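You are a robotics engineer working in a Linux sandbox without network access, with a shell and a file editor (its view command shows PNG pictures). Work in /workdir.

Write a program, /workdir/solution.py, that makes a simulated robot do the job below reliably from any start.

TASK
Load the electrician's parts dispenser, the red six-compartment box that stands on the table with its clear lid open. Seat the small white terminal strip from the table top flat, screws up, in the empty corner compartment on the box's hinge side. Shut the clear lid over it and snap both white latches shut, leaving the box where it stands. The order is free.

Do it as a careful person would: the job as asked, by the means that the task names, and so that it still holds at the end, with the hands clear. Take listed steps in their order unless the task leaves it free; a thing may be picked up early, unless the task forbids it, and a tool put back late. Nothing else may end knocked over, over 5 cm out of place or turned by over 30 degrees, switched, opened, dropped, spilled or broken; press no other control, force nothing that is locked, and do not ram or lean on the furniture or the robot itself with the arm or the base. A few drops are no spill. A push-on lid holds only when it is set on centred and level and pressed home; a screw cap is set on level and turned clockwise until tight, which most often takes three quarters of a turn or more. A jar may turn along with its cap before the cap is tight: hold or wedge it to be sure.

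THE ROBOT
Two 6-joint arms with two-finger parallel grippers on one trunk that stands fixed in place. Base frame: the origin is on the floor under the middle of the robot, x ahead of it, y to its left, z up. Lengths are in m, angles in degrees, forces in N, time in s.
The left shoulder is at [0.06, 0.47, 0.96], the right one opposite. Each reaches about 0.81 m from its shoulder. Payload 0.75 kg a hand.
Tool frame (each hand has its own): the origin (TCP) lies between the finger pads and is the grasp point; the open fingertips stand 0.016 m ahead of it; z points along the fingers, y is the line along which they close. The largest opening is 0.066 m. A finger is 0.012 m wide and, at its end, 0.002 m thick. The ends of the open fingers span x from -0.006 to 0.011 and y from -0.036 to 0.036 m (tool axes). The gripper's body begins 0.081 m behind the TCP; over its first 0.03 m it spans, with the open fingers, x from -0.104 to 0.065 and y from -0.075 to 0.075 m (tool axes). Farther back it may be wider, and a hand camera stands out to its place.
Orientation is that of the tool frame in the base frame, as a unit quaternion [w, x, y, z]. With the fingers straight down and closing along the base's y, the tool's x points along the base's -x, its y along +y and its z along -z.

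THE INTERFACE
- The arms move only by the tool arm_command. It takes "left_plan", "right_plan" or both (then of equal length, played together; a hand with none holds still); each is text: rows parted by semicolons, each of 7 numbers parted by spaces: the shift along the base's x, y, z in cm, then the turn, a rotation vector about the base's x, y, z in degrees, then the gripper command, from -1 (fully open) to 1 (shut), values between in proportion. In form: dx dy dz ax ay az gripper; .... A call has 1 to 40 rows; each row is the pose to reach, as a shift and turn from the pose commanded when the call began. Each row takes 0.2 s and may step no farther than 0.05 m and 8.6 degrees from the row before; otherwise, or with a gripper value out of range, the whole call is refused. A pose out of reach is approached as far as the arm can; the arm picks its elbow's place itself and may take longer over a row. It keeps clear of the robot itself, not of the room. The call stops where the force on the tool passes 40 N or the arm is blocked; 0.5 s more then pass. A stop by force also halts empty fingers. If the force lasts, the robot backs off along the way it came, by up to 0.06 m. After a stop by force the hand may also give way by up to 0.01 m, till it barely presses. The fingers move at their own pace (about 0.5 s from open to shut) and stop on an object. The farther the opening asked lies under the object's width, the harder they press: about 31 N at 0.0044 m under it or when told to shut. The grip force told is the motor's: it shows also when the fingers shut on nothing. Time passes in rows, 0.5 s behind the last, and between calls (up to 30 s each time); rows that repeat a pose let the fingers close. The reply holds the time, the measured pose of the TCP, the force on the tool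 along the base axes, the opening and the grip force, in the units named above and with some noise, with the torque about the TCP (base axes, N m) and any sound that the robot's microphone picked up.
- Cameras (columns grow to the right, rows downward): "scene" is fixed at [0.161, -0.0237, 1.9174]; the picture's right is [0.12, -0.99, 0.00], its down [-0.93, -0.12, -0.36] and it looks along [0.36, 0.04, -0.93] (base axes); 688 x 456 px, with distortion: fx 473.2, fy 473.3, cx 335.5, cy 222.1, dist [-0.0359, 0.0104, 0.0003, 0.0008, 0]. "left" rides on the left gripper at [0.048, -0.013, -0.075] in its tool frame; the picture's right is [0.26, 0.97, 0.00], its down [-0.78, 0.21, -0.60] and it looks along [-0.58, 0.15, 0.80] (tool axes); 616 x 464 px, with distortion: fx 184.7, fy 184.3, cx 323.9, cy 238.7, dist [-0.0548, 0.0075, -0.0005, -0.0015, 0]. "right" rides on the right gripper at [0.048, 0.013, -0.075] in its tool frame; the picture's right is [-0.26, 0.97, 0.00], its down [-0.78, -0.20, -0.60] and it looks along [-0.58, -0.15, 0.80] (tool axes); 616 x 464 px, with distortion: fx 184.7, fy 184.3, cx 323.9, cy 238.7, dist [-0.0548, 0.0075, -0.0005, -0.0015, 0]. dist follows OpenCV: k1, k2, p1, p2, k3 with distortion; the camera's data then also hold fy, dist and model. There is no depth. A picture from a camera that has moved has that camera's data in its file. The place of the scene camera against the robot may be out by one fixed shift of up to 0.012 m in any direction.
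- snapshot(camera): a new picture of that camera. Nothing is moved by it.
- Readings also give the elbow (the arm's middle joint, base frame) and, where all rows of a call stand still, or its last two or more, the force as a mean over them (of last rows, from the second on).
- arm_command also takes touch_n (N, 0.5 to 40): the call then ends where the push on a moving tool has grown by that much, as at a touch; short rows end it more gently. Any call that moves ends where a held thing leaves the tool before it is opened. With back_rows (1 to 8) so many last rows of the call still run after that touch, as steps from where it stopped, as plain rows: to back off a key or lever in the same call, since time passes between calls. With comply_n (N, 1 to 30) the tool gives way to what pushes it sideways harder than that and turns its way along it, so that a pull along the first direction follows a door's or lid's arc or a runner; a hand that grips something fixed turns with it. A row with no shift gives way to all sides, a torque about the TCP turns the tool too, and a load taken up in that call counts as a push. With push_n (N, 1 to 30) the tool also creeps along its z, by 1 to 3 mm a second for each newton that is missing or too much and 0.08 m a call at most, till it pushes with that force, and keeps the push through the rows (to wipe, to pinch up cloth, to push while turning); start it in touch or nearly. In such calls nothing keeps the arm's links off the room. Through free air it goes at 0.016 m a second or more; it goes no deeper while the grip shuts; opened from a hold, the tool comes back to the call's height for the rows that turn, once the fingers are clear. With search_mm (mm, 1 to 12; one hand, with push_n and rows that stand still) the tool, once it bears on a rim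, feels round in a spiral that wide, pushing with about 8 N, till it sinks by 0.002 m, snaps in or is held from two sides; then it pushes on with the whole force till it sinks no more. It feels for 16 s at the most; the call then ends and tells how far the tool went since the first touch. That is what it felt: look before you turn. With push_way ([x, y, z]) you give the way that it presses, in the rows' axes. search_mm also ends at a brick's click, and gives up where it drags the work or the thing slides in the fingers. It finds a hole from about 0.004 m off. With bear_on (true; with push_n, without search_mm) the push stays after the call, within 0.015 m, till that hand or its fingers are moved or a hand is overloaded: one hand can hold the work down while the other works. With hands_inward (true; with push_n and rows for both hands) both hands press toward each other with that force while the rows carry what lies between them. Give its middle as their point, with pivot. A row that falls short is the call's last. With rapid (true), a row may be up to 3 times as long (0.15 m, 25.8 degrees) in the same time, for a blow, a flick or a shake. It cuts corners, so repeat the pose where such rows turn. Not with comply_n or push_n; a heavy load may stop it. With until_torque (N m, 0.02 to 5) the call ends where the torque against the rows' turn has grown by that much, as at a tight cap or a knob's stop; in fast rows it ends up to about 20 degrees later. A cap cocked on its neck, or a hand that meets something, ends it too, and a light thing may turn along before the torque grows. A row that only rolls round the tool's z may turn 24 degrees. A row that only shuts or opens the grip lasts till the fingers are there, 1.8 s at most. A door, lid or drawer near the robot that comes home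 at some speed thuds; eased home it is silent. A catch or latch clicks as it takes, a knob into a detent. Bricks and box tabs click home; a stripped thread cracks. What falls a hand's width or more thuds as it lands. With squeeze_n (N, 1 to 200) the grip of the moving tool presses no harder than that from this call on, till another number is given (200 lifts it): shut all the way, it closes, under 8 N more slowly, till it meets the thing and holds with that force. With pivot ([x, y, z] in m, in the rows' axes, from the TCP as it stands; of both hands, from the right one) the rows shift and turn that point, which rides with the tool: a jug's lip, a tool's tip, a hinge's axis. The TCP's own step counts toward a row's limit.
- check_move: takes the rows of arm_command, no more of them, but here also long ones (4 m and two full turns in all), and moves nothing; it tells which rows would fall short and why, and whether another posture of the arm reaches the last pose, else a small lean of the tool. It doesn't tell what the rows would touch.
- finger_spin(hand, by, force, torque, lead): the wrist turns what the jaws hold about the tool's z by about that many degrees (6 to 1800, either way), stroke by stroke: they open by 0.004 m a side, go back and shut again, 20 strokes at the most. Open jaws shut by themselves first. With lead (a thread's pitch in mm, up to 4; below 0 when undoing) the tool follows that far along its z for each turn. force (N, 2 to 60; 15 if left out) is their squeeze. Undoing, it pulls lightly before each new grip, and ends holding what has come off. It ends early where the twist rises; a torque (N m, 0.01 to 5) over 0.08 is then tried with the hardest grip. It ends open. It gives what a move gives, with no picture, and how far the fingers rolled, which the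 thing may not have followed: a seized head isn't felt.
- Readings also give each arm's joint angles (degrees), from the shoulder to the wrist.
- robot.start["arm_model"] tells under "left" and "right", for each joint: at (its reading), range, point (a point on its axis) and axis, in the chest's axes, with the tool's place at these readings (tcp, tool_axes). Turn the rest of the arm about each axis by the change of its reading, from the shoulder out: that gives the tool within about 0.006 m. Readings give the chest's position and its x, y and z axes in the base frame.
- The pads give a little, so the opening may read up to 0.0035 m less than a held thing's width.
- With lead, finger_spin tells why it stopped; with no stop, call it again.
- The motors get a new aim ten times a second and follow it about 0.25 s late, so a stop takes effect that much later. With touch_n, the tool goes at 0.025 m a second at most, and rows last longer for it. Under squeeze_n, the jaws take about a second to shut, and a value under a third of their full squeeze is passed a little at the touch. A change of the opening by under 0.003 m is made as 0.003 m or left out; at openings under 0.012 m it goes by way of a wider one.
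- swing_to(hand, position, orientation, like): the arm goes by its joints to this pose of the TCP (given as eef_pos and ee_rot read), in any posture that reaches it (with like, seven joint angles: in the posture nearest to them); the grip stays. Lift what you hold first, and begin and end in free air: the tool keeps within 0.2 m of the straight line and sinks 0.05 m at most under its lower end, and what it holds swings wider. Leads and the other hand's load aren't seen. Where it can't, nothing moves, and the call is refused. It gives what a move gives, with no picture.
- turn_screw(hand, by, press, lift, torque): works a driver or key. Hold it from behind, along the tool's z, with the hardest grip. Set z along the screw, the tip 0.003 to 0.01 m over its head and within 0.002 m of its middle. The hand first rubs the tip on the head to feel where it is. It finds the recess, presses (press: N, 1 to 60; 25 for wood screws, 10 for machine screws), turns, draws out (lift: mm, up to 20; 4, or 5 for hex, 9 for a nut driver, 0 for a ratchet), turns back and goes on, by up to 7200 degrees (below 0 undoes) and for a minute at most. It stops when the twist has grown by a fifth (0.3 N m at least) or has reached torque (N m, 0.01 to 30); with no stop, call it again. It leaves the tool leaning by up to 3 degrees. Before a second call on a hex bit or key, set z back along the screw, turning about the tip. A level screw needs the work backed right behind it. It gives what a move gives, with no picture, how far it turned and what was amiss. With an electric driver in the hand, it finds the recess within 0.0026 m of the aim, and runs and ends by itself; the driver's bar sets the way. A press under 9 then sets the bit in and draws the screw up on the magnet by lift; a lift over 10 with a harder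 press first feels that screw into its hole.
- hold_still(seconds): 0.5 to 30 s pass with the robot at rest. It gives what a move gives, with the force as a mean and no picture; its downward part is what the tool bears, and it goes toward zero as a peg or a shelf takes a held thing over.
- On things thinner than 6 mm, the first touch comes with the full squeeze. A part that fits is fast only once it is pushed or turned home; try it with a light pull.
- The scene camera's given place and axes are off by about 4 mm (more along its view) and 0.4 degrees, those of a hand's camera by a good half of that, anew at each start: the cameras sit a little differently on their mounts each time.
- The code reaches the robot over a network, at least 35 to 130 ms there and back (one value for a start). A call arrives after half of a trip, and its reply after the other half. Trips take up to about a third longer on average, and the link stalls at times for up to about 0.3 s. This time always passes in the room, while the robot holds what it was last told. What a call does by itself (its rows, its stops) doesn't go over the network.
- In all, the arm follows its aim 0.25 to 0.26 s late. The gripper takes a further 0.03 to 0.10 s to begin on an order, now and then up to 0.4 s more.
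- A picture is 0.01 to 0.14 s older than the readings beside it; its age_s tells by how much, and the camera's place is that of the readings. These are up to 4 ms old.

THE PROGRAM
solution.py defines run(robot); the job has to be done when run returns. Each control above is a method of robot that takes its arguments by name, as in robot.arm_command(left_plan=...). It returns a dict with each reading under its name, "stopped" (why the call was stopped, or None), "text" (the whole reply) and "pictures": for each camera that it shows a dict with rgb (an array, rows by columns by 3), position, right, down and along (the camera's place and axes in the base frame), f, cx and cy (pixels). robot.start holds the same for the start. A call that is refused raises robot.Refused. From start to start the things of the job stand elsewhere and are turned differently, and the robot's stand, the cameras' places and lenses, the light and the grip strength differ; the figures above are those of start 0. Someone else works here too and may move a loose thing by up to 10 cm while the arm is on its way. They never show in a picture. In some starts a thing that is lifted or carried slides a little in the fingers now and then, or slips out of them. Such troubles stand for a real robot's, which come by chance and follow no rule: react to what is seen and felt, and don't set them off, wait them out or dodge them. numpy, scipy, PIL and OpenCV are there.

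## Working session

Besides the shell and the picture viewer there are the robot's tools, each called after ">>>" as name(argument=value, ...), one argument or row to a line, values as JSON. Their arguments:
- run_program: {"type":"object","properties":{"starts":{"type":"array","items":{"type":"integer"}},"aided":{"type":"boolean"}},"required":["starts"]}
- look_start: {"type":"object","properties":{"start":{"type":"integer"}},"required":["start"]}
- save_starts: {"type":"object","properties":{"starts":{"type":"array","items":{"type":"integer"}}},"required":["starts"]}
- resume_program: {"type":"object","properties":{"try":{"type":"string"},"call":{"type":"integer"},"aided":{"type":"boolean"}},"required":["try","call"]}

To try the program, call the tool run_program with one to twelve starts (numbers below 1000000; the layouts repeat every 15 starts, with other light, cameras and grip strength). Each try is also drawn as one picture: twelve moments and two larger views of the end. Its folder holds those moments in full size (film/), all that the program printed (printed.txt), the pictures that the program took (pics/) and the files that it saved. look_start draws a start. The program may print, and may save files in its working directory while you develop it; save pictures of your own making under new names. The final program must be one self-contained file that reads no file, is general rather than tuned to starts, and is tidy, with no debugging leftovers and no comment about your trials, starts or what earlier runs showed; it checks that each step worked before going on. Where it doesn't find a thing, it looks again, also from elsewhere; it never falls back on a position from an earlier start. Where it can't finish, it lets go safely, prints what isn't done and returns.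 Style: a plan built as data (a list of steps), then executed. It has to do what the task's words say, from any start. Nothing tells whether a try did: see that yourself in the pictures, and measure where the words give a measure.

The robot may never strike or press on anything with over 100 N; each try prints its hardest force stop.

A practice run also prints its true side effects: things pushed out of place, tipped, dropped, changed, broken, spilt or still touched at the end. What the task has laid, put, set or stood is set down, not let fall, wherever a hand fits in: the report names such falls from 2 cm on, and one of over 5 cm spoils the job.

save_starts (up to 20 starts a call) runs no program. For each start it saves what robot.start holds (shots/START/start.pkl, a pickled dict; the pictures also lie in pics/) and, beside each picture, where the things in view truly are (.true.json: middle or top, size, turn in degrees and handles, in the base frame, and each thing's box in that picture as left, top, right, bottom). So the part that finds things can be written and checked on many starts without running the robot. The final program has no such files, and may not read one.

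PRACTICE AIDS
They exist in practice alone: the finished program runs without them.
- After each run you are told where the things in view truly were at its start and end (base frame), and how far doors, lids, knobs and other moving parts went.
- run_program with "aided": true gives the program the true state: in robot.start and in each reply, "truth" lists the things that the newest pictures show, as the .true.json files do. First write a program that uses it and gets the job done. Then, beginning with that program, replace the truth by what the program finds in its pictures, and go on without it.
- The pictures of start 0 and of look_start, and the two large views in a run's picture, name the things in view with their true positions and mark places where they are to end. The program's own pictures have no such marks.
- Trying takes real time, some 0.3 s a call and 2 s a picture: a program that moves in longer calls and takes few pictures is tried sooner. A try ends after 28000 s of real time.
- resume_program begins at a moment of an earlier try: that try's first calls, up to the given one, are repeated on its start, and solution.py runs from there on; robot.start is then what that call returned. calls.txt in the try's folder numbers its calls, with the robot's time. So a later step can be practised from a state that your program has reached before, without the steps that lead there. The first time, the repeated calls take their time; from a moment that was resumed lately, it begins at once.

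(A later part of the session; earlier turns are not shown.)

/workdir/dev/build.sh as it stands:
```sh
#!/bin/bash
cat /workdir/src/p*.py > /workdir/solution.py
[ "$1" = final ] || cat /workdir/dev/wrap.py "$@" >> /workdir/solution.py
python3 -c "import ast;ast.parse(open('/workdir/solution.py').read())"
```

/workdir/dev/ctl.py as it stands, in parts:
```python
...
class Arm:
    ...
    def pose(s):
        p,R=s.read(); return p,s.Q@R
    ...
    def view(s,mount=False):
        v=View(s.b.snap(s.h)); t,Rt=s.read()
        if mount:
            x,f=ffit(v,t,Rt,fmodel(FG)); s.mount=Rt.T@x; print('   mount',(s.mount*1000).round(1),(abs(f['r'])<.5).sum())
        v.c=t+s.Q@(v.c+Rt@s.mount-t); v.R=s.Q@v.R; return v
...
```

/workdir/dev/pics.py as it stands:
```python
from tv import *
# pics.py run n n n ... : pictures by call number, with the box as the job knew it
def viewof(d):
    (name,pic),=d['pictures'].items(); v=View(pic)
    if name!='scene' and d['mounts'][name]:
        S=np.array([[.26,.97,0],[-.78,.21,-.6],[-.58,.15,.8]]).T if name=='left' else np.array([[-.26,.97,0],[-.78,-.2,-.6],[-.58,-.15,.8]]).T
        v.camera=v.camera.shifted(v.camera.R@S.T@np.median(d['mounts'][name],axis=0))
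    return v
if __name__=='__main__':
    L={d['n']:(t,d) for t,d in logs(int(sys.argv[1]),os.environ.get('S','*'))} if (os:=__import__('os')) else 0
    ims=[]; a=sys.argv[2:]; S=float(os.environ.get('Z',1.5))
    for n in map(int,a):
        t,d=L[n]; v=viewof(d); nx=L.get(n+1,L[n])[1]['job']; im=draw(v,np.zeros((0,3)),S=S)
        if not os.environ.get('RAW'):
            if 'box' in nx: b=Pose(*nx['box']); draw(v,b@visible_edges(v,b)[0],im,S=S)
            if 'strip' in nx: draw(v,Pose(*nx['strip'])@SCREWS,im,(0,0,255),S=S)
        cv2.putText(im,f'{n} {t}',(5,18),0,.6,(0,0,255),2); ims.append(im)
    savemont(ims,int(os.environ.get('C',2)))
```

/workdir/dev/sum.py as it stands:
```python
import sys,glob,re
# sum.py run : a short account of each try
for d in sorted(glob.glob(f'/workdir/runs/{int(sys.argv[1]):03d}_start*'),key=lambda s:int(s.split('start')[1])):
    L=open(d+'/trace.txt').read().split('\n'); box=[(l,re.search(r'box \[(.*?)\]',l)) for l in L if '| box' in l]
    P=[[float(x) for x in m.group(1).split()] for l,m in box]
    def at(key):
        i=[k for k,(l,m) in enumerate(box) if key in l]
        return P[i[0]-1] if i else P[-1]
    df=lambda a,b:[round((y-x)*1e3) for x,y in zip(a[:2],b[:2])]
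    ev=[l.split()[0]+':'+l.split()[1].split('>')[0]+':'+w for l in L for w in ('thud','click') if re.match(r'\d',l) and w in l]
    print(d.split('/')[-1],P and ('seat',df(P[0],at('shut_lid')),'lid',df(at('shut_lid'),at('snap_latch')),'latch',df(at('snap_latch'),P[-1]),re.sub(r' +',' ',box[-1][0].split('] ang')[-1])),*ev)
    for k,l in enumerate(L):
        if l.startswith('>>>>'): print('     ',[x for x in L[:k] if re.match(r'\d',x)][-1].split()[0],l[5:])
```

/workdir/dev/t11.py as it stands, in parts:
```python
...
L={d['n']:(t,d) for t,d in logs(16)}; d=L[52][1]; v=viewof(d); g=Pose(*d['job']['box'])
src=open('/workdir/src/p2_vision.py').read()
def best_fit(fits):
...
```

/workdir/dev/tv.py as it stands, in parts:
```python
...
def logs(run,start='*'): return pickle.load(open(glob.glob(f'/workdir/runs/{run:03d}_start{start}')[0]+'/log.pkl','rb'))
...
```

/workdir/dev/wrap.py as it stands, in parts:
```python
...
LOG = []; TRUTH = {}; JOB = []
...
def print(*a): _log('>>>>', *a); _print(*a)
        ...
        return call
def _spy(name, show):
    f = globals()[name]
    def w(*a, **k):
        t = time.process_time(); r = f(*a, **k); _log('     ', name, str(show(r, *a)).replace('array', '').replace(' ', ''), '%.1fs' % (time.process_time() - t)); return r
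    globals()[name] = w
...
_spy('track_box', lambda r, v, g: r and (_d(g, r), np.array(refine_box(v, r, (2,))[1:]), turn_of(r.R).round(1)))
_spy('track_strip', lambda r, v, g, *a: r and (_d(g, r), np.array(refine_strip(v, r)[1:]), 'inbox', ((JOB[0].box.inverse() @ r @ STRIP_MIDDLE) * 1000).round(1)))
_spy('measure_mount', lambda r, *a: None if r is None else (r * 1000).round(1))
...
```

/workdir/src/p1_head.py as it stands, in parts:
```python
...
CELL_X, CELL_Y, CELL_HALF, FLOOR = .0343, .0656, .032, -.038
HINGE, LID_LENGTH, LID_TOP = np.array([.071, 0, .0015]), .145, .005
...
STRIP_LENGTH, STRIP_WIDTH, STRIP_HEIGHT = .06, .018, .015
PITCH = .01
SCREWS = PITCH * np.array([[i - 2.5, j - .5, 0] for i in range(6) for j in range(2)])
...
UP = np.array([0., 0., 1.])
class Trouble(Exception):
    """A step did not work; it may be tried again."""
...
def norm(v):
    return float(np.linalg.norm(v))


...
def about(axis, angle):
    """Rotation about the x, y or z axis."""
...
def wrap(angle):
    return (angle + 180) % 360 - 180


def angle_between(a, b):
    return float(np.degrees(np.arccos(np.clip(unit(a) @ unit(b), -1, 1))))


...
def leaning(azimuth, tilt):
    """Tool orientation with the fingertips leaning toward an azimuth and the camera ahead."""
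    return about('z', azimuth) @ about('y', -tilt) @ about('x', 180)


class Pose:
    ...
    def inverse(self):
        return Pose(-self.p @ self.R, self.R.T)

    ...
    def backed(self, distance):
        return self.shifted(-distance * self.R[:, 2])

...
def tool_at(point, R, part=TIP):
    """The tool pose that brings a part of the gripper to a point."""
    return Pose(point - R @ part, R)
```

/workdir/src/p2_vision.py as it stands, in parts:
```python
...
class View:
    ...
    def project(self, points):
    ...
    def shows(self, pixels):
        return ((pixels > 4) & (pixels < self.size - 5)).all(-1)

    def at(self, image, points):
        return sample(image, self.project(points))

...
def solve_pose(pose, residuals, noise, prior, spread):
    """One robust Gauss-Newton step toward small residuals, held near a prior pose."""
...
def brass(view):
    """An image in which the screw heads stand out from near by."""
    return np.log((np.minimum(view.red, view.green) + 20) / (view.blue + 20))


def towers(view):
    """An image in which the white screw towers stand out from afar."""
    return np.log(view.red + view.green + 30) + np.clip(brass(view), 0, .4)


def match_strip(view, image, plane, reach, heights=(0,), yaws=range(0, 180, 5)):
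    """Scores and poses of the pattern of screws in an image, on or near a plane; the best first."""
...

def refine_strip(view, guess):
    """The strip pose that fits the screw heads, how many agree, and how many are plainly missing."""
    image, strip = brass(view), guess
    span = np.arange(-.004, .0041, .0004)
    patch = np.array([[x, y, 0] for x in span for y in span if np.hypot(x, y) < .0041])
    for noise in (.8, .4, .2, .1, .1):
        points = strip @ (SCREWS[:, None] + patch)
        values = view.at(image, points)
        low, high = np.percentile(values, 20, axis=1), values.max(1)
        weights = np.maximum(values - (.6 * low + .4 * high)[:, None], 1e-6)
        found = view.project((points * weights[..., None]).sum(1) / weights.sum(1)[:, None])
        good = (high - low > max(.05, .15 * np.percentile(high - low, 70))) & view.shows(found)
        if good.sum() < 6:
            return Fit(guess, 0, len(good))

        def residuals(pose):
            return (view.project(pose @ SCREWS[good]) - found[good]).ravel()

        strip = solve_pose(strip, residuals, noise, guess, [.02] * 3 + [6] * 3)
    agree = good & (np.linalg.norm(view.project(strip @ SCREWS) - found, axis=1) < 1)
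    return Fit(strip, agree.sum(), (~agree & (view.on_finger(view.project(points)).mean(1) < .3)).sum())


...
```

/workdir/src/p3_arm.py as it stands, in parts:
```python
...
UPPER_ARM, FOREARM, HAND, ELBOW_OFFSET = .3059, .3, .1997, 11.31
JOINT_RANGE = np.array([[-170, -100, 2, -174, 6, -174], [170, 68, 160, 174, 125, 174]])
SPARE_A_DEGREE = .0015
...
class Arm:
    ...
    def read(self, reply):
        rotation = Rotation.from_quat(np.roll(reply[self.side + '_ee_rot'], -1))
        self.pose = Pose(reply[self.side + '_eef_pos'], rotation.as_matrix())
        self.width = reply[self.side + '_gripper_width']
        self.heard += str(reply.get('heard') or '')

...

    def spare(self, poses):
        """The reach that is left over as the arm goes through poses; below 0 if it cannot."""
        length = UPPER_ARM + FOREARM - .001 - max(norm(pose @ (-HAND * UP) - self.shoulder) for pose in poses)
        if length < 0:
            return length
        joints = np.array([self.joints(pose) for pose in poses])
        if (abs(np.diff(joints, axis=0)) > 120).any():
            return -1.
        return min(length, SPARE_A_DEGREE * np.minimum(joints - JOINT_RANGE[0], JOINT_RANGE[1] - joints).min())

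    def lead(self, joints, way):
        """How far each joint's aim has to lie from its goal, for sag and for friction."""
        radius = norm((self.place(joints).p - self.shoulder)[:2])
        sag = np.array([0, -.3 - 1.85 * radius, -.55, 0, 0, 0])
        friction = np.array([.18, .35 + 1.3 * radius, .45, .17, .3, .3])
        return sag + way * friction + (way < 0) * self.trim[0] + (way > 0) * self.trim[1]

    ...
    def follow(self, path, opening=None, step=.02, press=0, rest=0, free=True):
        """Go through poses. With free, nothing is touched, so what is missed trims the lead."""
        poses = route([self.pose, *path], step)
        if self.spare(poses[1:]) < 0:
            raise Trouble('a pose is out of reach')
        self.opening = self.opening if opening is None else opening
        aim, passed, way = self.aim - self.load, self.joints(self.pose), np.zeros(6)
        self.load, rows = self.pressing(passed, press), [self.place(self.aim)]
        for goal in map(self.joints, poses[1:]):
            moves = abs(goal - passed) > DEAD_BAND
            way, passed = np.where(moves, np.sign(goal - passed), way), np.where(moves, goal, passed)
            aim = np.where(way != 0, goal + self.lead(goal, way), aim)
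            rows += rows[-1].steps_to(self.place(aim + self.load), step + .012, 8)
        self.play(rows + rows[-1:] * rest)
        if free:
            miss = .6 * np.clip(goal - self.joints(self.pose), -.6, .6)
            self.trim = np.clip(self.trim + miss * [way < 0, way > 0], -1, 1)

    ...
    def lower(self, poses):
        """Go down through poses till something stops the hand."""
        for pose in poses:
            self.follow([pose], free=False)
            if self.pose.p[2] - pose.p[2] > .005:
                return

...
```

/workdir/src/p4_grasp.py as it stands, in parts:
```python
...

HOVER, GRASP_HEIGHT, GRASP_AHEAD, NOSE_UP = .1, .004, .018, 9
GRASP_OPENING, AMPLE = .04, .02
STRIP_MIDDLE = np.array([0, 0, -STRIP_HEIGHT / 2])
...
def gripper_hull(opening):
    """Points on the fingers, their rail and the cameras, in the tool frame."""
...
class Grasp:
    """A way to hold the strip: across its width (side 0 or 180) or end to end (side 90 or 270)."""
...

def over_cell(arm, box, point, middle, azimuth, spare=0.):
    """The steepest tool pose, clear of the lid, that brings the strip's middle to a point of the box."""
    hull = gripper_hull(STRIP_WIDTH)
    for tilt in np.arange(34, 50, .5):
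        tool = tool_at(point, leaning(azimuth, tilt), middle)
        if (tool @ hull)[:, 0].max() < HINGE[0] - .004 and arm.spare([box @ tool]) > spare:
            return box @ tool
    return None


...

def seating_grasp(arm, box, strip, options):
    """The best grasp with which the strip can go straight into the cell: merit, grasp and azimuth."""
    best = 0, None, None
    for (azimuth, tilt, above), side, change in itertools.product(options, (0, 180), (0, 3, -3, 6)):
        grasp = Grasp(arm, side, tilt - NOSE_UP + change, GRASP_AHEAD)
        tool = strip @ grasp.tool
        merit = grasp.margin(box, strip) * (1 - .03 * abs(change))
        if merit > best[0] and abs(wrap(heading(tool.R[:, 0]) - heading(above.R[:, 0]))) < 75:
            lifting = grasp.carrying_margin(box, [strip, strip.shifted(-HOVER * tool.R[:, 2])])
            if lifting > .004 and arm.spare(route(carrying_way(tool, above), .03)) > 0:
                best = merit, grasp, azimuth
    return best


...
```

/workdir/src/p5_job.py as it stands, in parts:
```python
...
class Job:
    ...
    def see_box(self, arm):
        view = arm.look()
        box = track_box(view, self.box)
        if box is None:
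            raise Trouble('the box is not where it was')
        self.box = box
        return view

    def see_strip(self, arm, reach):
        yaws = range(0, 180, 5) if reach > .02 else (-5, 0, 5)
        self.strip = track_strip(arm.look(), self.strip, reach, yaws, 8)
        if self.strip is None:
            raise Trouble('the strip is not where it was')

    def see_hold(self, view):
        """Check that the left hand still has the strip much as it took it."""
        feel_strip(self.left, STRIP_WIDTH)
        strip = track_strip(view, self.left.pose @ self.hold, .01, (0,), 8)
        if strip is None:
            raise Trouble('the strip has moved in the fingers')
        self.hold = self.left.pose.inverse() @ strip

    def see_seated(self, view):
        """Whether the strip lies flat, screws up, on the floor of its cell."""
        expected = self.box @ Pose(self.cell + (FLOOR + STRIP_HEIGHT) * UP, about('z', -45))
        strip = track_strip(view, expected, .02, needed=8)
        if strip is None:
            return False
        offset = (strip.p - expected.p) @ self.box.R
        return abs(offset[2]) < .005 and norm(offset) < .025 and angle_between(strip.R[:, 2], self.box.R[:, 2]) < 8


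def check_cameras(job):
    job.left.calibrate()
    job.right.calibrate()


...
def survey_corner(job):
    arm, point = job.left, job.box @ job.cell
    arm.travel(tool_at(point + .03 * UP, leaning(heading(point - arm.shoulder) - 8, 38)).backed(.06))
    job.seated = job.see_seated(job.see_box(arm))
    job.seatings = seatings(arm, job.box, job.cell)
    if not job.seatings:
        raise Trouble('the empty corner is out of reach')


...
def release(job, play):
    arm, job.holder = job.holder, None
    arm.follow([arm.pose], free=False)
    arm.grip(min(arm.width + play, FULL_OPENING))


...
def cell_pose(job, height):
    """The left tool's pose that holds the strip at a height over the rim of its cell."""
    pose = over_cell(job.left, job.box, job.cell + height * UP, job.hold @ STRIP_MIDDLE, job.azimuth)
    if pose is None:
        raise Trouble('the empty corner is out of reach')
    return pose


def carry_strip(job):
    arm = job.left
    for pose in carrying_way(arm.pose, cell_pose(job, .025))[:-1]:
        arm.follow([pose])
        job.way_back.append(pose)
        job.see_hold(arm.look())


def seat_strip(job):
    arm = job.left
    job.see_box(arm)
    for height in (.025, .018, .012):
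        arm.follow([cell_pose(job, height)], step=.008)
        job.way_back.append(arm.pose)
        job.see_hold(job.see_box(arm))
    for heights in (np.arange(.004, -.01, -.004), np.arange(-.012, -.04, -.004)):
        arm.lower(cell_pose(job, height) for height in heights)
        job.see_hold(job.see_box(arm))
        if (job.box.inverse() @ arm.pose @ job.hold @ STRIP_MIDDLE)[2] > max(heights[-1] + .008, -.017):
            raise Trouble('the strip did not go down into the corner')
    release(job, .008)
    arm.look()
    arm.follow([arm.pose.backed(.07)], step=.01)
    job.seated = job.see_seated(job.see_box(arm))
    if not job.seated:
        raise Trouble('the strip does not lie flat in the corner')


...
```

```bash
cd /workdir; python3 - <<'E'
p='src/p3_arm.py'; s=open(p).read()
a=s.index("    def spare(self"); b=s.index("    def lead(")
s=s[:a]+'''    def slack(self, pose):
        """How much farther the arm could stretch."""
        return UPPER_ARM + FOREARM - .001 - norm(pose @ (-HAND * UP) - self.shoulder)

    def spare(self, poses):
        """The reach that is left over as the arm goes through poses; below 0 if it cannot."""
        slack = min(map(self.slack, poses))
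        if slack < -.005:
            return slack
        joints = np.array([self.joints(pose) for pose in poses])
        if (abs(np.diff(joints, axis=0)) > 120).any():
            return -1.
        return min(slack, SPARE_A_DEGREE * np.minimum(joints - JOINT_RANGE[0], JOINT_RANGE[1] - joints).min())

'''+s[b:]
s=s.replace("if self.spare(poses[1:]) < 0:","if self.spare(poses) < -.005:")
s=s.replace("aim = np.where(way != 0, goal + self.lead(goal, way), aim)","aim = np.clip(np.where(way != 0, goal + self.lead(goal, way), aim), *JOINT_RANGE)")
s=s.replace("JOINT_RANGE = np.array([[-170, -100, 2, -174, 6, -174], [170, 68, 160, 174, 125, 174]])","JOINT_RANGE = np.array([[-170, -100, 2, -174.5, 6, -174.5], [170, 68, 160, 174.5, 125, 174.5]])")
open(p,'w').write(s)

p='src/p4_grasp.py'; s=open(p).read()
s=s.replace("GRASP_AHEAD, NOSE_UP = .1, .004, .018, 9","GRASP_AHEAD, NOSE_UP = .1, .004, .018, 11")
a=s.index("def over_cell"); b=s.index("def seating_grasp")
s=s[:a]+'''def over_cell(arm, box, point, middle, azimuth):
    """The steepest tool pose, clear of the lid, that brings the strip's middle to a point of the box."""
    hull = gripper_hull(STRIP_WIDTH)
    for tilt in np.arange(31, 50, .25):
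        tool = tool_at(point, leaning(azimuth, tilt), middle)
        if (tool @ hull)[:, 0].max() < HINGE[0] - .004 and arm.slack(box @ tool) > .003:
            return box @ tool
    return None


def carrying_way(start, above):
    """Tool poses from a grasp to over the cell, so high that even a dangling strip clears the box."""
    end = above.backed(.066)
    return [start.backed(.035), start.backed((start.p[2] - end.p[2]) / start.R[2, 2]), end]


def seatings(arm, box, cell):
    """The best azimuths for the strip across the cell, each with its tilt and its tool pose above."""
    middle, found = Grasp(arm, 0, 36 - NOSE_UP, GRASP_AHEAD).tool.inverse() @ STRIP_MIDDLE, []
    for azimuth in range(-50, -29, 2):
        low, high = (over_cell(arm, box, cell + height * UP, middle, azimuth) for height in (-.02, ENTRY))
        if low and high and arm.spare([high.backed(.066), high, low]) > .0025:
            tilt = angle_between(low.R[:, 2], -box.R[:, 2])
            found.append((tilt + .04 * (azimuth + 40) ** 2, azimuth, tilt, high))
    return [seating[1:] for seating in sorted(found) if seating[0] < min(found)[0] + 2.5]


'''+s[b:]
s=s.replace("GRASP_OPENING, AMPLE = .04, .02","GRASP_OPENING, AMPLE, ENTRY = .04, .02, .014")
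open(p,'w').write(s)

p='src/p2_vision.py'; s=open(p).read()
a=s.index("def refine_strip")
s=s[:a]+'''def standing_out(view, image, strip):
    """How far an image stands out at each screw against the ring around it."""
    around = np.array([about('z', angle)[:, 0] for angle in range(0, 360, 30)])
    near, far = (view.at(image, strip @ (SCREWS[:, None] + radius * around)).mean(1) for radius in (.001, .0045))
    return near - far


def refine_strip(view, image, guess):
    """The strip pose that fits the screw heads, and which of them agree with it."""
    strip, span = guess, np.arange(-.004, .0041, .0004)
    patch = np.array([[x, y, 0] for x in span for y in span if np.hypot(x, y) < .0041])
    for noise in (.8, .4, .2, .1, .1):
        points = strip @ (SCREWS[:, None] + patch)
        values = view.at(image, points)
        low, high = np.percentile(values, 20, axis=1), values.max(1)
        weights = np.maximum(values - (.6 * low + .4 * high)[:, None], 1e-6)
        found = view.project((points * weights[..., None]).sum(1) / weights.sum(1)[:, None])
        good = (high - low > max(.04, .15 * np.percentile(high - low, 70))) & view.shows(found)
        if good.sum() < 6:
            return guess, good & False

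        def residuals(pose):
            return (view.project(pose @ SCREWS[good]) - found[good]).ravel()

        strip = solve_pose(strip, residuals, noise, guess, [.02] * 3 + [6] * 3)
    return strip, good & (np.linalg.norm(view.project(strip @ SCREWS) - found, axis=1) < 1)


def track_strip(view, guess, reach, yaws=range(0, 180, 5)):
    """The strip, screws up, near where a hand camera expects it; or None."""
    heads, white = brass(view), towers(view)

    def evidence(pose):
        contrasts = (standing_out(view, image, pose) for image in (heads, white))
        return sum(np.clip(c / max(.6 * np.median(c), .02), 0, 1).sum() for c in contrasts)

    matches = match_strip(view, white, guess, reach, np.arange(-.024, .025, .008), yaws)
    fits = [refine_strip(view, heads, pose) for pose in [guess] + [pose for _, pose in matches[:4]]]
    strip, _ = max(fits, key=lambda fit: evidence(fit[0]) + fit[1].sum())
    strip = max((strip @ Pose([k * PITCH, 0, 0]) for k in (0, -1, 1, -2, 2)), key=evidence)
    strip, agreeing = refine_strip(view, heads, strip)
    if agreeing.sum() < 8:
        return None
    return strip if strip.R[:, 0] @ guess.R[:, 0] > 0 else strip @ Pose(R=about('z', 180))

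'''
s=s.replace('''    return np.log((np.minimum(view.red, view.green) + 20) / (view.blue + 20))
''','''    red, green, blue = np.moveaxis(cv2.GaussianBlur(view.rgb, (0, 0), .8), 2, 0)
    return np.log((np.minimum(red, green) + 25) / (blue + 25))
''')
open(p,'w').write(s)

p='src/p5_job.py'; s=open(p).read()
s=s.replace("self.strip, reach, yaws, 8)","self.strip, reach, yaws)").replace(".01, (0,), 8)",".01, (0,))").replace(", .02, needed=8)",", .02)")
s=s.replace("for pose in carrying_way(arm.pose, cell_pose(job, .025))[:-1]:","for pose in carrying_way(arm.pose, cell_pose(job, ENTRY)):")
a=s.index("def seat_strip"); b=s.index("    release(job, .008)")
s=s[:a]+'''def lower_into_cell(job):
    """Lower the strip into its cell as far as the fingers fit; whether it went in."""
    arm = job.left
    for back in (.012, 0):
        arm.follow([cell_pose(job, ENTRY).backed(back)], step=.008)
        job.see_hold(job.see_box(arm))
    job.way_back[4:] = [arm.pose]
    for heights in (np.arange(.006, -.008, -.004), np.arange(-.011, -.04, -.004)):
        arm.lower(cell_pose(job, height) for height in heights)
        job.see_hold(job.see_box(arm))
        if (job.box.inverse() @ arm.pose @ job.hold @ STRIP_MIDDLE)[2] > max(heights[-1] + .007, -.012):
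            arm.follow(job.way_back[4:], step=.008, free=False)
            return False
    return True


def seat_strip(job):
    arm = job.left
    job.see_box(arm)
    arm.follow([cell_pose(job, ENTRY).backed(.03)], step=.01)
    job.see_hold(job.see_box(arm))
    if not any(lower_into_cell(job) for _ in range(3)):
        raise Trouble('the strip did not go down into the corner')
'''+s[b:]
open(p,'w').write(s)

p='dev/wrap.py'; s=open(p).read()
s=s.replace("np.array(refine_strip(v, r)[1:])","refine_strip(v, brass(v), r)[1].sum()")
s=s.replace("        t = time.process_time(); r = f(*a, **k);","        t = time.process_time(); r = f(*a, **k); LOG and LOG[-1][1].setdefault('calls', []).append((name, [_p(x) for x in a[1:]], _p(r)));")
s=s.replace("def _spy(","def _p(x): return (x.p, x.R) if isinstance(x, Pose) else x if isinstance(x, (int, float, range)) or (isinstance(x, tuple) and isinstance(x[0], int)) else None\ndef _spy(")
open(p,'w').write(s)
E
dev/build.sh; cd dev; cat > t20.py <<'E'
from pics import *
rng=np.random.default_rng(0)
for r,s,ns in ((20,4,(82,85,87,96,105,114)),(17,1,(57,74,76)),(19,2,(20,37))):
  D={d['n']:(t,d) for t,d in logs(r,s)}
  for n in ns:
    t,d=D[n]; out=[]
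    for blur,noise in ((0,0),(.7,0),(.7,4)):
      e=dict(d); (k,p),=d['pictures'].items(); im=p['rgb'].astype(np.float32)
      if blur: im=cv2.GaussianBlur(im,(0,0),blur)
      e['pictures']={k:dict(p,rgb=np.clip(im+rng.normal(0,noise,im.shape),0,255))}
      v=viewof(e); b=Pose(*D[n+1][1]['job']['box'])
      g=Pose(*d['job']['strip']) if r==19 else b@Pose([CELL_X,-CELL_Y,.03 if n==57 else FLOOR+STRIP_HEIGHT],about('z',-45))
      q=track_strip(v,g,.02,range(-15,16,5))
      out.append(q and f"{(b.inverse()@q@STRIP_MIDDLE*1e3).round().astype(int)} t{angle_between(q.R[:,2],b.R[:,2]):.0f} {refine_strip(v,brass(v),q)[1].sum()}")
    print(r,s,n,*out,sep=' | ')
E
python3 t20.py
```

```text
20 | 4 | 82 | [ 36 -69 -18] t10 11 | [ 36 -69 -18] t10 11 | [ 36 -69 -18] t11 11
20 | 4 | 85 | [ 38 -70 -30] t3 12 | [ 38 -70 -30] t3 12 | [ 38 -70 -30] t2 12
20 | 4 | 87 | [ 34 -69 -25] t5 10 | [ 34 -69 -24] t6 10 | None
20 | 4 | 96 | None | None | None
20 | 4 | 105 | None | None | None
20 | 4 | 114 | None | None | None
17 | 1 | 57 | [ 37 -66  27] t14 12 | [ 37 -66  27] t14 12 | [ 37 -66  27] t14 12
17 | 1 | 74 | [ 38 -67 -29] t1 12 | [ 38 -67 -29] t1 12 | [ 38 -67 -29] t3 12
17 | 1 | 76 | [ 36 -69 -29] t0 12 | [ 36 -69 -28] t1 12 | [ 36 -68 -27] t2 12
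19 | 2 | 20 | [ -77 -255  -48] t9 12 | [ -77 -256  -48] t9 11 | [ -78 -257  -43] t7 6
19 | 2 | 37 | [ -78 -255  -48] t7 11 | [ -77 -255  -48] t8 10 | [ -78 -255  -47] t8 9
```

```bash
cd /workdir; python3 - <<'E'
p='src/p2_vision.py'; s=open(p).read()
s=s.replace('''def track_strip(view, guess, reach, yaws=range(0, 180, 5)):
    """The strip, screws up, near where a hand camera expects it; or None."""
    heads, white = brass(view), towers(view)
''','''def track_strip(view, guess, reach, yaws=range(0, 180, 5), dark=False):
    """The strip, screws up, near where a hand camera expects it; or None."""
    heads, white = brass(view), towers(view)
    if dark:
        heads = white = heads + np.log(cv2.GaussianBlur(view.green, (0, 0), 1) + 20)
''')
open(p,'w').write(s)
E
cd dev; sed -i 's/range(-15,16,5))/range(-15,16,5),True)/; s/,(19,2,(20,37))//; s/(17,1,(57,74,76))/(17,1,(74,76)),(20,5,(87,89)),(19,1,(80,82)),(20,3,(95,))/' t20.py; python3 t20.py
```

```text
20 | 4 | 82 | None | None | None
20 | 4 | 85 | [ 39 -70 -31] t5 12 | [ 39 -70 -31] t5 12 | [ 39 -70 -32] t5 12
20 | 4 | 87 | [ 36 -71 -32] t2 10 | [ 36 -71 -32] t2 9 | [ 36 -70 -32] t5 5
20 | 4 | 96 | [ 36 -70 -29] t3 8 | [ 36 -70 -30] t2 8 | [ 37 -71 -32] t2 3
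20 | 4 | 105 | [ 36 -70 -28] t1 6 | [ 36 -69 -28] t2 5 | [ 36 -69 -27] t4 2
20 | 4 | 114 | [ 37 -71 -31] t2 5 | [ 37 -71 -32] t3 5 | [ 36 -70 -28] t2 5
17 | 1 | 74 | [ 38 -67 -29] t4 12 | [ 38 -67 -29] t4 12 | [ 38 -67 -30] t3 12
17 | 1 | 76 | [ 37 -69 -32] t2 12 | [ 37 -69 -32] t2 12 | [ 37 -69 -33] t2 12
20 | 5 | 87 | [ 37 -71 -31] t1 12 | [ 37 -71 -31] t1 12 | [ 37 -71 -31] t3 12
20 | 5 | 89 | [ 37 -72 -30] t3 10 | [ 37 -72 -31] t2 10 | [ 37 -72 -31] t2 7
19 | 1 | 80 | None | None | None
19 | 1 | 82 | None | None | None
20 | 3 | 95 | None | None | None
```

```bash
cd /workdir; python3 - <<'E'
p='src/p5_job.py'; s=open(p).read()
a=s.index("        strip = track_strip(view, expected"); b=s.index("def check_cameras")
s=s[:a]+'''        for strip in filter(None, (track_strip(view, expected, .015, dark=dark) for dark in (False, True))):
            offset, slope = (strip.p - expected.p) @ self.box.R, angle_between(strip.R[:, 2], self.box.R[:, 2])
            if abs(offset[2]) < .006 and norm(offset) < .025 and slope < 9:
                return True
        return False


'''+s[b:]
s=s.replace('''    job.seated = job.see_seated(job.see_box(arm))
    job.seatings = seatings(arm, job.box, job.cell)
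''','''    job.see_box(arm)
    arm.follow([tool_at(job.box @ job.cell + .02 * UP, arm.pose.R).backed(.035)], .03)
    job.seated = job.see_seated(job.see_box(arm))
    job.seatings = seatings(arm, job.box, job.cell)
    arm.follow([arm.pose.backed(.04)])
''')
open(p,'w').write(s)
E
dev/build.sh
```

```text
(no output)
```

>>> run_program(
  starts=[2,3,6,7,8],
  aided=true,
)

```text
start 2: the program ran to its end; ended at 216 s after 147 calls; force stops 1, the hardest at 40 N; side effects: none; picture: runs/021_start2/film.png
truly, at the start (base frame, m): terminal strip middle [0.457, -0.187, 0.887], turned -127.0 degrees; empty corner of the wiring compartment box top [0.566, 0.009, 0.888], turned -90.0 degrees; wiring compartment box lid middle [0.62, 0.074, 0.995], turned to 91.9 degrees (shut 0.0, open 92.0); wiring compartment box left latch middle [0.448, 0.135, 0.928], turned to 45.5 degrees (shut 0.0, open 80.0); wiring compartment box right latch middle [0.449, 0.011, 0.928], turned to 45.3 degrees (shut 0.0, open 80.0); voltage pen switch middle [0.448, 0.272, 0.903], slid to 0.0 (shut 0.0, open 0.01); voltage pen middle [0.46, 0.231, 0.889], turned -74.0 degrees; cartridge fuse middle [0.498, 0.076, 0.899], turned -87.0 degrees; wiring compartment box middle [0.533, 0.074, 0.908], turned -90.0 degrees; wire connector middle [0.503, 0.005, 0.9], turned -97.0 degrees; cartridge fuse middle [0.567, 0.136, 0.892], turned -88.0 degrees; wire connector middle [0.567, 0.07, 0.893], turned -86.0 degrees
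truly, at the end (base frame, m): terminal strip middle [0.568, 0.003, 0.893], turned -30.0 degrees; empty corner of the wiring compartment box top [0.567, 0.011, 0.886], turned -90.0 degrees; wiring compartment box lid middle [0.532, 0.074, 0.931], turned to -0.0 degrees (shut 0.0, open 92.0); wiring compartment box left latch middle [0.446, 0.136, 0.922], turned to 45.7 degrees (shut 0.0, open 80.0); wiring compartment box right latch middle [0.458, 0.012, 0.925], turned to 0.0 degrees (shut 0.0, open 80.0); voltage pen switch middle [0.449, 0.271, 0.908], slid to 0.0 (shut 0.0, open 0.01); voltage pen middle [0.46, 0.23, 0.892], turned -75.0 degrees; cartridge fuse middle [0.498, 0.077, 0.895], turned -88.0 degrees; wiring compartment box middle [0.533, 0.075, 0.907], turned -90.0 degrees; cartridge fuse middle [0.569, 0.137, 0.898], turned -88.0 degrees; wire connector middle [0.504, 0.006, 0.891], turned -97.0 degrees; wire connector middle [0.568, 0.071, 0.895], turned -85.0 degrees
truly, parts that move: wiring compartment box lid turns from 0 (shut) to 92 (open) degrees: 91.9 at the start, -0 to 92 on the way, -0 at the end; wiring compartment box left latch turns from 0 (shut) to 80 (open) degrees: 45.5 at the start, 45.5 to 45.7 on the way, 45.7 at the end; wiring compartment box right latch turns from 0 (shut) to 80 (open) degrees: 45.3 at the start, -0 to 45.4 on the way, 0 at the end; voltage pen switch slides from 0 (shut) to 10 (open) mm: 0 at the start, 0 to 0 on the way, 0 at the end; pipe bender lever turns from 0 (shut) to 100 (open) degrees: 0 at the start, 0 to 0 on the way, 0 at the end; cross-line laser switch slides from 0 (shut) to 24 (open) mm: 0 at the start, 0 to 0 on the way, 0 at the end; socket parts drawer slides from 0 (shut) to 372 (open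) mm: 0 at the start, 0 to 0 on the way, 0 at the end; last length of the pipe in the bender turns from 0 (shut) to 30 (open) degrees: 0 at the start, 0 to 0 on the way, 0 at the end
Could not snap the right latch: the left arm was stopped: stopped in row 2 (left hand): the force on the tool passed its limit at 40 N (the readings are from after the stop); the commanded pose is now the measured one.
Could not snap the right latch: the box is not where it was.
Not done: snap the right latch, snap the left latch, take the hands away.

start 3: the program ran to its end; ended at 92 s after 58 calls; force stops 0; side effects: none; picture: runs/021_start3/film.png
truly, at the start (base frame, m): terminal strip middle [0.555, -0.071, 0.887], turned 39.0 degrees; empty corner of the wiring compartment box top [0.566, 0.009, 0.888], turned -90.0 degrees; wiring compartment box lid middle [0.62, 0.074, 0.995], turned to 91.9 degrees (shut 0.0, open 92.0); wiring compartment box left latch middle [0.448, 0.135, 0.928], turned to 45.5 degrees (shut 0.0, open 80.0); wiring compartment box right latch middle [0.449, 0.011, 0.928], turned to 45.3 degrees (shut 0.0, open 80.0); pipe bender lever middle [0.532, 0.542, 0.945], turned to 0.0 degrees (shut 0.0, open 100.0); voltage pen switch middle [0.448, 0.272, 0.903], slid to 0.0 (shut 0.0, open 0.01); last length of the pipe in the bender middle [0.58, 0.524, 0.92], turned to 0.0 degrees (shut 0.0, open 30.0); voltage pen middle [0.46, 0.231, 0.889], turned -74.0 degrees; fourth length of the pipe in the bender middle [0.58, 0.608, 0.92], turned to 0.0 degrees (shut 0.0, open 23.0); pipe bender roller middle [0.556, 0.66, 0.92], turned to 0.0 degrees (shut 0.0, open 360.0); third length of the pipe in the bender middle [0.58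, 0.631, 0.92], turned to 0.0 degrees (shut 0.0, open 23.0); second length of the pipe in the bender middle [0.58, 0.655, 0.92], turned to 0.0 degrees (shut 0.0, open 23.0)
truly, at the end (base frame, m): terminal strip middle [0.399, -0.068, 0.887], turned 131.0 degrees; empty corner of the wiring compartment box top [0.566, 0.009, 0.888], turned -90.0 degrees; wiring compartment box lid middle [0.62, 0.074, 0.995], turned to 91.9 degrees (shut 0.0, open 92.0); wiring compartment box left latch middle [0.448, 0.135, 0.928], turned to 45.5 degrees (shut 0.0, open 80.0); wiring compartment box right latch middle [0.449, 0.011, 0.928], turned to 45.3 degrees (shut 0.0, open 80.0); wire connector middle [0.503, 0.005, 0.9], turned -97.0 degrees; cartridge fuse middle [0.498, 0.076, 0.899], turned -87.0 degrees; wiring compartment box middle [0.533, 0.074, 0.908], turned -90.0 degrees; wire connector middle [0.567, 0.07, 0.893], turned -86.0 degrees; cartridge fuse middle [0.567, 0.136, 0.892], turned -88.0 degrees; socket parts drawer middle [0.524, 0.107, 0.749], slid to 0.0 (shut 0.0, open 0.372); voltage pen middle [0.46, 0.231, 0.889], turned -74.0 degrees; voltage pen switch middle [0.448, 0.272, 0.903], slid to 0.0 (shut 0.0, open 0.01); insulating tape middle [0.79, -0.11, 0.889], turned -90.0 degrees; cross-line laser switch middle [0.785, 0.078, 0.975], slid to 0.0 (shut 0.0, open 0.024); cross-line laser middle [0.8, 0.07, 0.925], turned -90.0 degrees
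truly, parts that move: wiring compartment box lid turns from 0 (shut) to 92 (open) degrees: 91.9 at the start, 91.9 to 91.9 on the way, 91.9 at the end; wiring compartment box left latch turns from 0 (shut) to 80 (open) degrees: 45.5 at the start, 45.5 to 45.5 on the way, 45.5 at the end; wiring compartment box right latch turns from 0 (shut) to 80 (open) degrees: 45.3 at the start, 45.3 to 45.3 on the way, 45.3 at the end; pipe bender lever turns from 0 (shut) to 100 (open) degrees: 0 at the start, 0 to 0 on the way, 0 at the end; voltage pen switch slides from 0 (shut) to 10 (open) mm: 0 at the start, 0 to 0 on the way, 0 at the end; last length of the pipe in the bender turns from 0 (shut) to 30 (open) degrees: 0 at the start, 0 to 0 on the way, 0 at the end; fourth length of the pipe in the bender turns from 0 (shut) to 23 (open) degrees: 0 at the start, 0 to 0 on the way, 0 at the end; pipe bender roller turns from 0 (shut) to 360 (open) degrees: 0 at the start, 0 to 0 on the way, 0 at the end
Could not carry the strip: the strip has moved in the fingers.
^^^^^
  File "solution.py", line 1056, in put_back
    arm.follow(job.way_back[:1:-1] + arc[:1])
    ~~~~~~~~~~^^^^^^^^^^^^^^^^^^^^^^^^^^^^^^^
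  File "solution.py", line 1159, in w
    _follow(s, path, *a, **k); _log('         miss', _d(path[-1], s.pose), 'q', s.joints(s.pose).round())
    ~~~~~~~^^^^^^^^^^^^^^^^^^
  File "solution.py", line 568, in follow
    self.play(rows + rows[-1:] * rest)
    ~~~~~~~~~^^^^^^^^^^^^^^^^^^^^^^^^^
  File "solution.py", line 585, in play
    raise Trouble(f'the {self.side} arm was stopped: {reply["stopped"]}')
<run_path>.Trouble: the left arm was stopped: stopped in row 1 (left hand): the held thing left the tool; the commanded pose is now the measured one

start 6: the program ran to its end; ended at 295 s after 201 calls; force stops 0; side effects: none; picture: runs/021_start6/film.png
truly, at the start (base frame, m): terminal strip middle [0.371, -0.033, 0.887], turned 119.0 degrees; empty corner of the wiring compartment box top [0.566, 0.059, 0.888], turned -90.0 degrees; wiring compartment box lid middle [0.62, 0.124, 0.995], turned to 91.9 degrees (shut 0.0, open 92.0); wiring compartment box left latch middle [0.448, 0.185, 0.928], turned to 45.5 degrees (shut 0.0, open 80.0); wiring compartment box right latch middle [0.449, 0.061, 0.928], turned to 45.3 degrees (shut 0.0, open 80.0); voltage pen switch middle [0.448, 0.322, 0.903], slid to 0.0 (shut 0.0, open 0.01); voltage pen middle [0.46, 0.281, 0.889], turned -74.0 degrees; cartridge fuse middle [0.498, 0.126, 0.899], turned -87.0 degrees; wiring compartment box middle [0.533, 0.124, 0.908], turned -90.0 degrees; wire connector middle [0.503, 0.055, 0.9], turned -97.0 degrees; cartridge fuse middle [0.567, 0.186, 0.892], turned -88.0 degrees; wire connector middle [0.567, 0.12, 0.893], turned -86.0 degrees
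truly, at the end (base frame, m): terminal strip middle [0.566, 0.039, 0.891], turned -32.0 degrees; empty corner of the wiring compartment box top [0.564, 0.045, 0.884], turned -88.0 degrees; wiring compartment box lid middle [0.526, 0.109, 0.925], turned to -0.0 degrees (shut 0.0, open 92.0); wiring compartment box left latch middle [0.45, 0.168, 0.922], turned to 0.0 degrees (shut 0.0, open 80.0); wiring compartment box right latch middle [0.454, 0.044, 0.922], turned to 0.0 degrees (shut 0.0, open 80.0); voltage pen switch middle [0.446, 0.326, 0.903], slid to 0.0 (shut 0.0, open 0.01); voltage pen middle [0.458, 0.284, 0.889], turned -74.0 degrees; cartridge fuse middle [0.494, 0.11, 0.889], turned -85.0 degrees; wiring compartment box middle [0.528, 0.109, 0.901], turned -88.0 degrees; wire connector middle [0.5, 0.038, 0.89], turned -95.0 degrees; cartridge fuse middle [0.561, 0.172, 0.889], turned -86.0 degrees; wire connector middle [0.564, 0.105, 0.89], turned -83.0 degrees
truly, parts that move: wiring compartment box lid turns from 0 (shut) to 92 (open) degrees: 91.9 at the start, -0 to 92 on the way, -0 at the end; wiring compartment box left latch turns from 0 (shut) to 80 (open) degrees: 45.5 at the start, -0 to 45.7 on the way, 0 at the end; wiring compartment box right latch turns from 0 (shut) to 80 (open) degrees: 45.3 at the start, -0 to 45.4 on the way, 0 at the end; voltage pen switch slides from 0 (shut) to 10 (open) mm: 0 at the start, 0 to 0 on the way, 0 at the end; cabinet lift pawl turns from 0 (shut) to 40 (open) degrees: 0 at the start, 0 to 0 on the way, 0 at the end; pipe bender lever turns from 0 (shut) to 100 (open) degrees: 0 at the start, 0 to 0 on the way, 0 at the end; cross-line laser switch slides from 0 (shut) to 24 (open) mm: 0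 at the start, 0 to 0 on the way, 0 at the end; socket parts drawer slides from 0 (shut) to 372 (open) mm: 0 at the start, 0 to 0 on the way, 0 at the end
Could not lay the strip ready: the strip is not in the fingers.

start 7: the program ran to its end; ended at 300 s after 227 calls; force stops 0; side effects: none; picture: runs/021_start7/film.png
truly, at the start (base frame, m): terminal strip middle [0.442, 0.083, 0.887], turned 139.0 degrees; empty corner of the wiring compartment box top [0.616, 0.109, 0.888], turned -90.0 degrees; wiring compartment box lid middle [0.67, 0.174, 0.995], turned to 91.9 degrees (shut 0.0, open 92.0); wiring compartment box left latch middle [0.498, 0.235, 0.928], turned to 45.5 degrees (shut 0.0, open 80.0); wiring compartment box right latch middle [0.499, 0.111, 0.928], turned to 45.3 degrees (shut 0.0, open 80.0); voltage pen switch middle [0.498, 0.372, 0.903], slid to 0.0 (shut 0.0, open 0.01); voltage pen middle [0.51, 0.331, 0.889], turned -74.0 degrees; cartridge fuse middle [0.548, 0.176, 0.899], turned -87.0 degrees; wire connector middle [0.553, 0.105, 0.9], turned -97.0 degrees; wiring compartment box middle [0.583, 0.174, 0.908], turned -90.0 degrees
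truly, at the end (base frame, m): terminal strip middle [0.631, 0.094, 0.893], turned 141.0 degrees; empty corner of the wiring compartment box top [0.629, 0.098, 0.886], turned -88.0 degrees; wiring compartment box lid middle [0.592, 0.16, 0.929], turned to -0.0 degrees (shut 0.0, open 92.0); wiring compartment box left latch middle [0.515, 0.22, 0.929], turned to 0.0 degrees (shut 0.0, open 80.0); wiring compartment box right latch middle [0.52, 0.096, 0.924], turned to 0.0 degrees (shut 0.0, open 80.0); voltage pen switch middle [0.498, 0.369, 0.92], slid to 0.0 (shut 0.0, open 0.01); voltage pen middle [0.509, 0.33, 0.898], turned -74.0 degrees; cartridge fuse middle [0.559, 0.163, 0.893], turned -85.0 degrees
truly, parts that move: wiring compartment box lid turns from 0 (shut) to 92 (open) degrees: 91.9 at the start, -0 to 92 on the way, -0 at the end; wiring compartment box left latch turns from 0 (shut) to 80 (open) degrees: 45.5 at the start, -0 to 45.7 on the way, 0 at the end; wiring compartment box right latch turns from 0 (shut) to 80 (open) degrees: 45.3 at the start, -0 to 45.4 on the way, 0 at the end; voltage pen switch slides from 0 (shut) to 10 (open) mm: 0 at the start, 0 to 0 on the way, 0 at the end; cabinet lift pawl turns from 0 (shut) to 40 (open) degrees: 0 at the start, 0 to 0 on the way, 0 at the end; cross-line laser switch slides from 0 (shut) to 24 (open) mm: 0 at the start, 0 to 0 on the way, 0 at the end; socket parts drawer slides from 0 (shut) to 372 (open) mm: 0 at the start, 0 to 0 on the way, 0 at the end; pipe bender lever turns from 0 (shut) to 100 (open) degrees: 0 at the start, 0 to 0 on the way, 0 at the end
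Could not seat the strip: the strip did not go down into the corner.

start 8: the program ran to its end; ended at 171 s after 95 calls; force stops 0; side effects: none; picture: runs/021_start8/film.png
truly, at the start (base frame, m): terminal strip middle [0.554, -0.033, 0.887], turned 1.0 degrees; empty corner of the wiring compartment box top [0.566, 0.059, 0.888], turned -90.0 degrees; wiring compartment box lid middle [0.62, 0.124, 0.995], turned to 91.9 degrees (shut 0.0, open 92.0); wiring compartment box left latch middle [0.448, 0.185, 0.928], turned to 45.5 degrees (shut 0.0, open 80.0); wiring compartment box right latch middle [0.449, 0.061, 0.928], turned to 45.3 degrees (shut 0.0, open 80.0); voltage pen switch middle [0.448, 0.322, 0.903], slid to 0.0 (shut 0.0, open 0.01); voltage pen middle [0.46, 0.281, 0.889], turned -74.0 degrees; cartridge fuse middle [0.498, 0.126, 0.899], turned -87.0 degrees; wiring compartment box middle [0.533, 0.124, 0.908], turned -90.0 degrees; wire connector middle [0.503, 0.055, 0.9], turned -97.0 degrees; cartridge fuse middle [0.567, 0.186, 0.892], turned -88.0 degrees; wire connector middle [0.567, 0.12, 0.893], turned -86.0 degrees
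truly, at the end (base frame, m): terminal strip middle [0.45, -0.052, 0.887], turned -34.0 degrees; empty corner of the wiring compartment box top [0.566, 0.059, 0.888], turned -90.0 degrees; wiring compartment box lid middle [0.62, 0.124, 0.995], turned to 91.9 degrees (shut 0.0, open 92.0); wiring compartment box left latch middle [0.448, 0.185, 0.928], turned to 45.5 degrees (shut 0.0, open 80.0); wiring compartment box right latch middle [0.449, 0.061, 0.928], turned to 45.3 degrees (shut 0.0, open 80.0); voltage pen switch middle [0.448, 0.322, 0.903], slid to 0.0 (shut 0.0, open 0.01); voltage pen middle [0.46, 0.281, 0.889], turned -74.0 degrees; cartridge fuse middle [0.498, 0.126, 0.899], turned -87.0 degrees; wiring compartment box middle [0.533, 0.124, 0.908], turned -90.0 degrees; wire connector middle [0.503, 0.055, 0.9], turned -97.0 degrees; cartridge fuse middle [0.567, 0.186, 0.892], turned -88.0 degrees; wire connector middle [0.567, 0.12, 0.893], turned -86.0 degrees
truly, parts that move: wiring compartment box lid turns from 0 (shut) to 92 (open) degrees: 91.9 at the start, 91.9 to 91.9 on the way, 91.9 at the end; wiring compartment box left latch turns from 0 (shut) to 80 (open) degrees: 45.5 at the start, 45.5 to 45.5 on the way, 45.5 at the end; wiring compartment box right latch turns from 0 (shut) to 80 (open) degrees: 45.3 at the start, 45.3 to 45.3 on the way, 45.3 at the end; voltage pen switch slides from 0 (shut) to 10 (open) mm: 0 at the start, 0 to 0 on the way, 0 at the end; cross-line laser switch slides from 0 (shut) to 24 (open) mm: 0 at the start, 0 to 0 on the way, 0 at the end; socket parts drawer slides from 0 (shut) to 372 (open) mm: 0 at the start, 0 to 0 on the way, 0 at the end; pipe bender lever turns from 0 (shut) to 100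 (open) degrees: 0 at the start, 0 to 0 on the way, 0 at the end
Could not pick up the strip: the strip lies awkwardly for the left hand.
Could not pick up the strip: the strip cannot be taken this way.
Could not pick up the strip: the strip cannot be taken this way.
Not done: pick up the strip, carry the strip, seat the strip, shut the lid, snap the right latch, snap the left latch, take the hands away.
```

```bash
cd /workdir; python3 dev/sum.py 21
```

```text
021_start2 ('seat', [0, 5], 'lid', [-4, -3], 'latch', [2, -1], ' -0.0,45.7,0.0 strip [0.568 0.003 0.893] inbox [ 35. -73. -30.] y-30.0 t3') 107:shut_lid:thud 129:snap_latch:click
      129 Could not snap the right latch: the left arm was stopped: stopped in row 2 (left hand): the force on the tool passed its limit at 40 N (the readings are from after the stop); the commanded pose is now the measured one.
      142 Could not snap the right latch: the box is not where it was.
      147 Not done: snap the right latch, snap the left latch, take the hands away.
021_start3 ('seat', [0, 0], 'lid', [0, 0], 'latch', [0, 0], ' 91.9,45.5,45.3 strip [ 0.399 -0.068 0.887] inbox [-132. -141. -56.] y131.0 t0')
      56 Could not carry the strip: the strip has moved in the fingers.
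      58 ^^^^^
021_start6 ('seat', [-1, 2], 'lid', [-9, -11], 'latch', [2, -5], ' -0.0,0.0,0.0 strip [0.566 0.039 0.891] inbox [ 35. -71. -31.] y-32.0 t0') 146:shut_lid:thud 168:snap_latch:click 193:snap_latch:click
      32 Could not lay the strip ready: the strip is not in the fingers.
021_start7 ('seat', [-1, 2], 'lid', [-3, -3], 'latch', [11, -11], ' -0.0,0.0,0.0 strip [0.631 0.094 0.893] inbox [ 35. -69. -30.] y141.0 t2') 194:snap_latch:click 219:snap_latch:click
      87 Could not seat the strip: the strip did not go down into the corner.
021_start8 ('seat', [0, 0], 'lid', [0, 0], 'latch', [0, 0], ' 91.9,45.5,45.3 strip [ 0.45 -0.052 0.887] inbox [ -81. -175. -50.] y-34.0 t0')
      47 Could not pick up the strip: the strip lies awkwardly for the left hand.
      69 Could not pick up the strip: the strip cannot be taken this way.
      91 Could not pick up the strip: the strip cannot be taken this way.
      95 Not done: pick up the strip, carry the strip, seat the strip, shut the lid, snap the right latch, snap the left latch, take the hands away.
```

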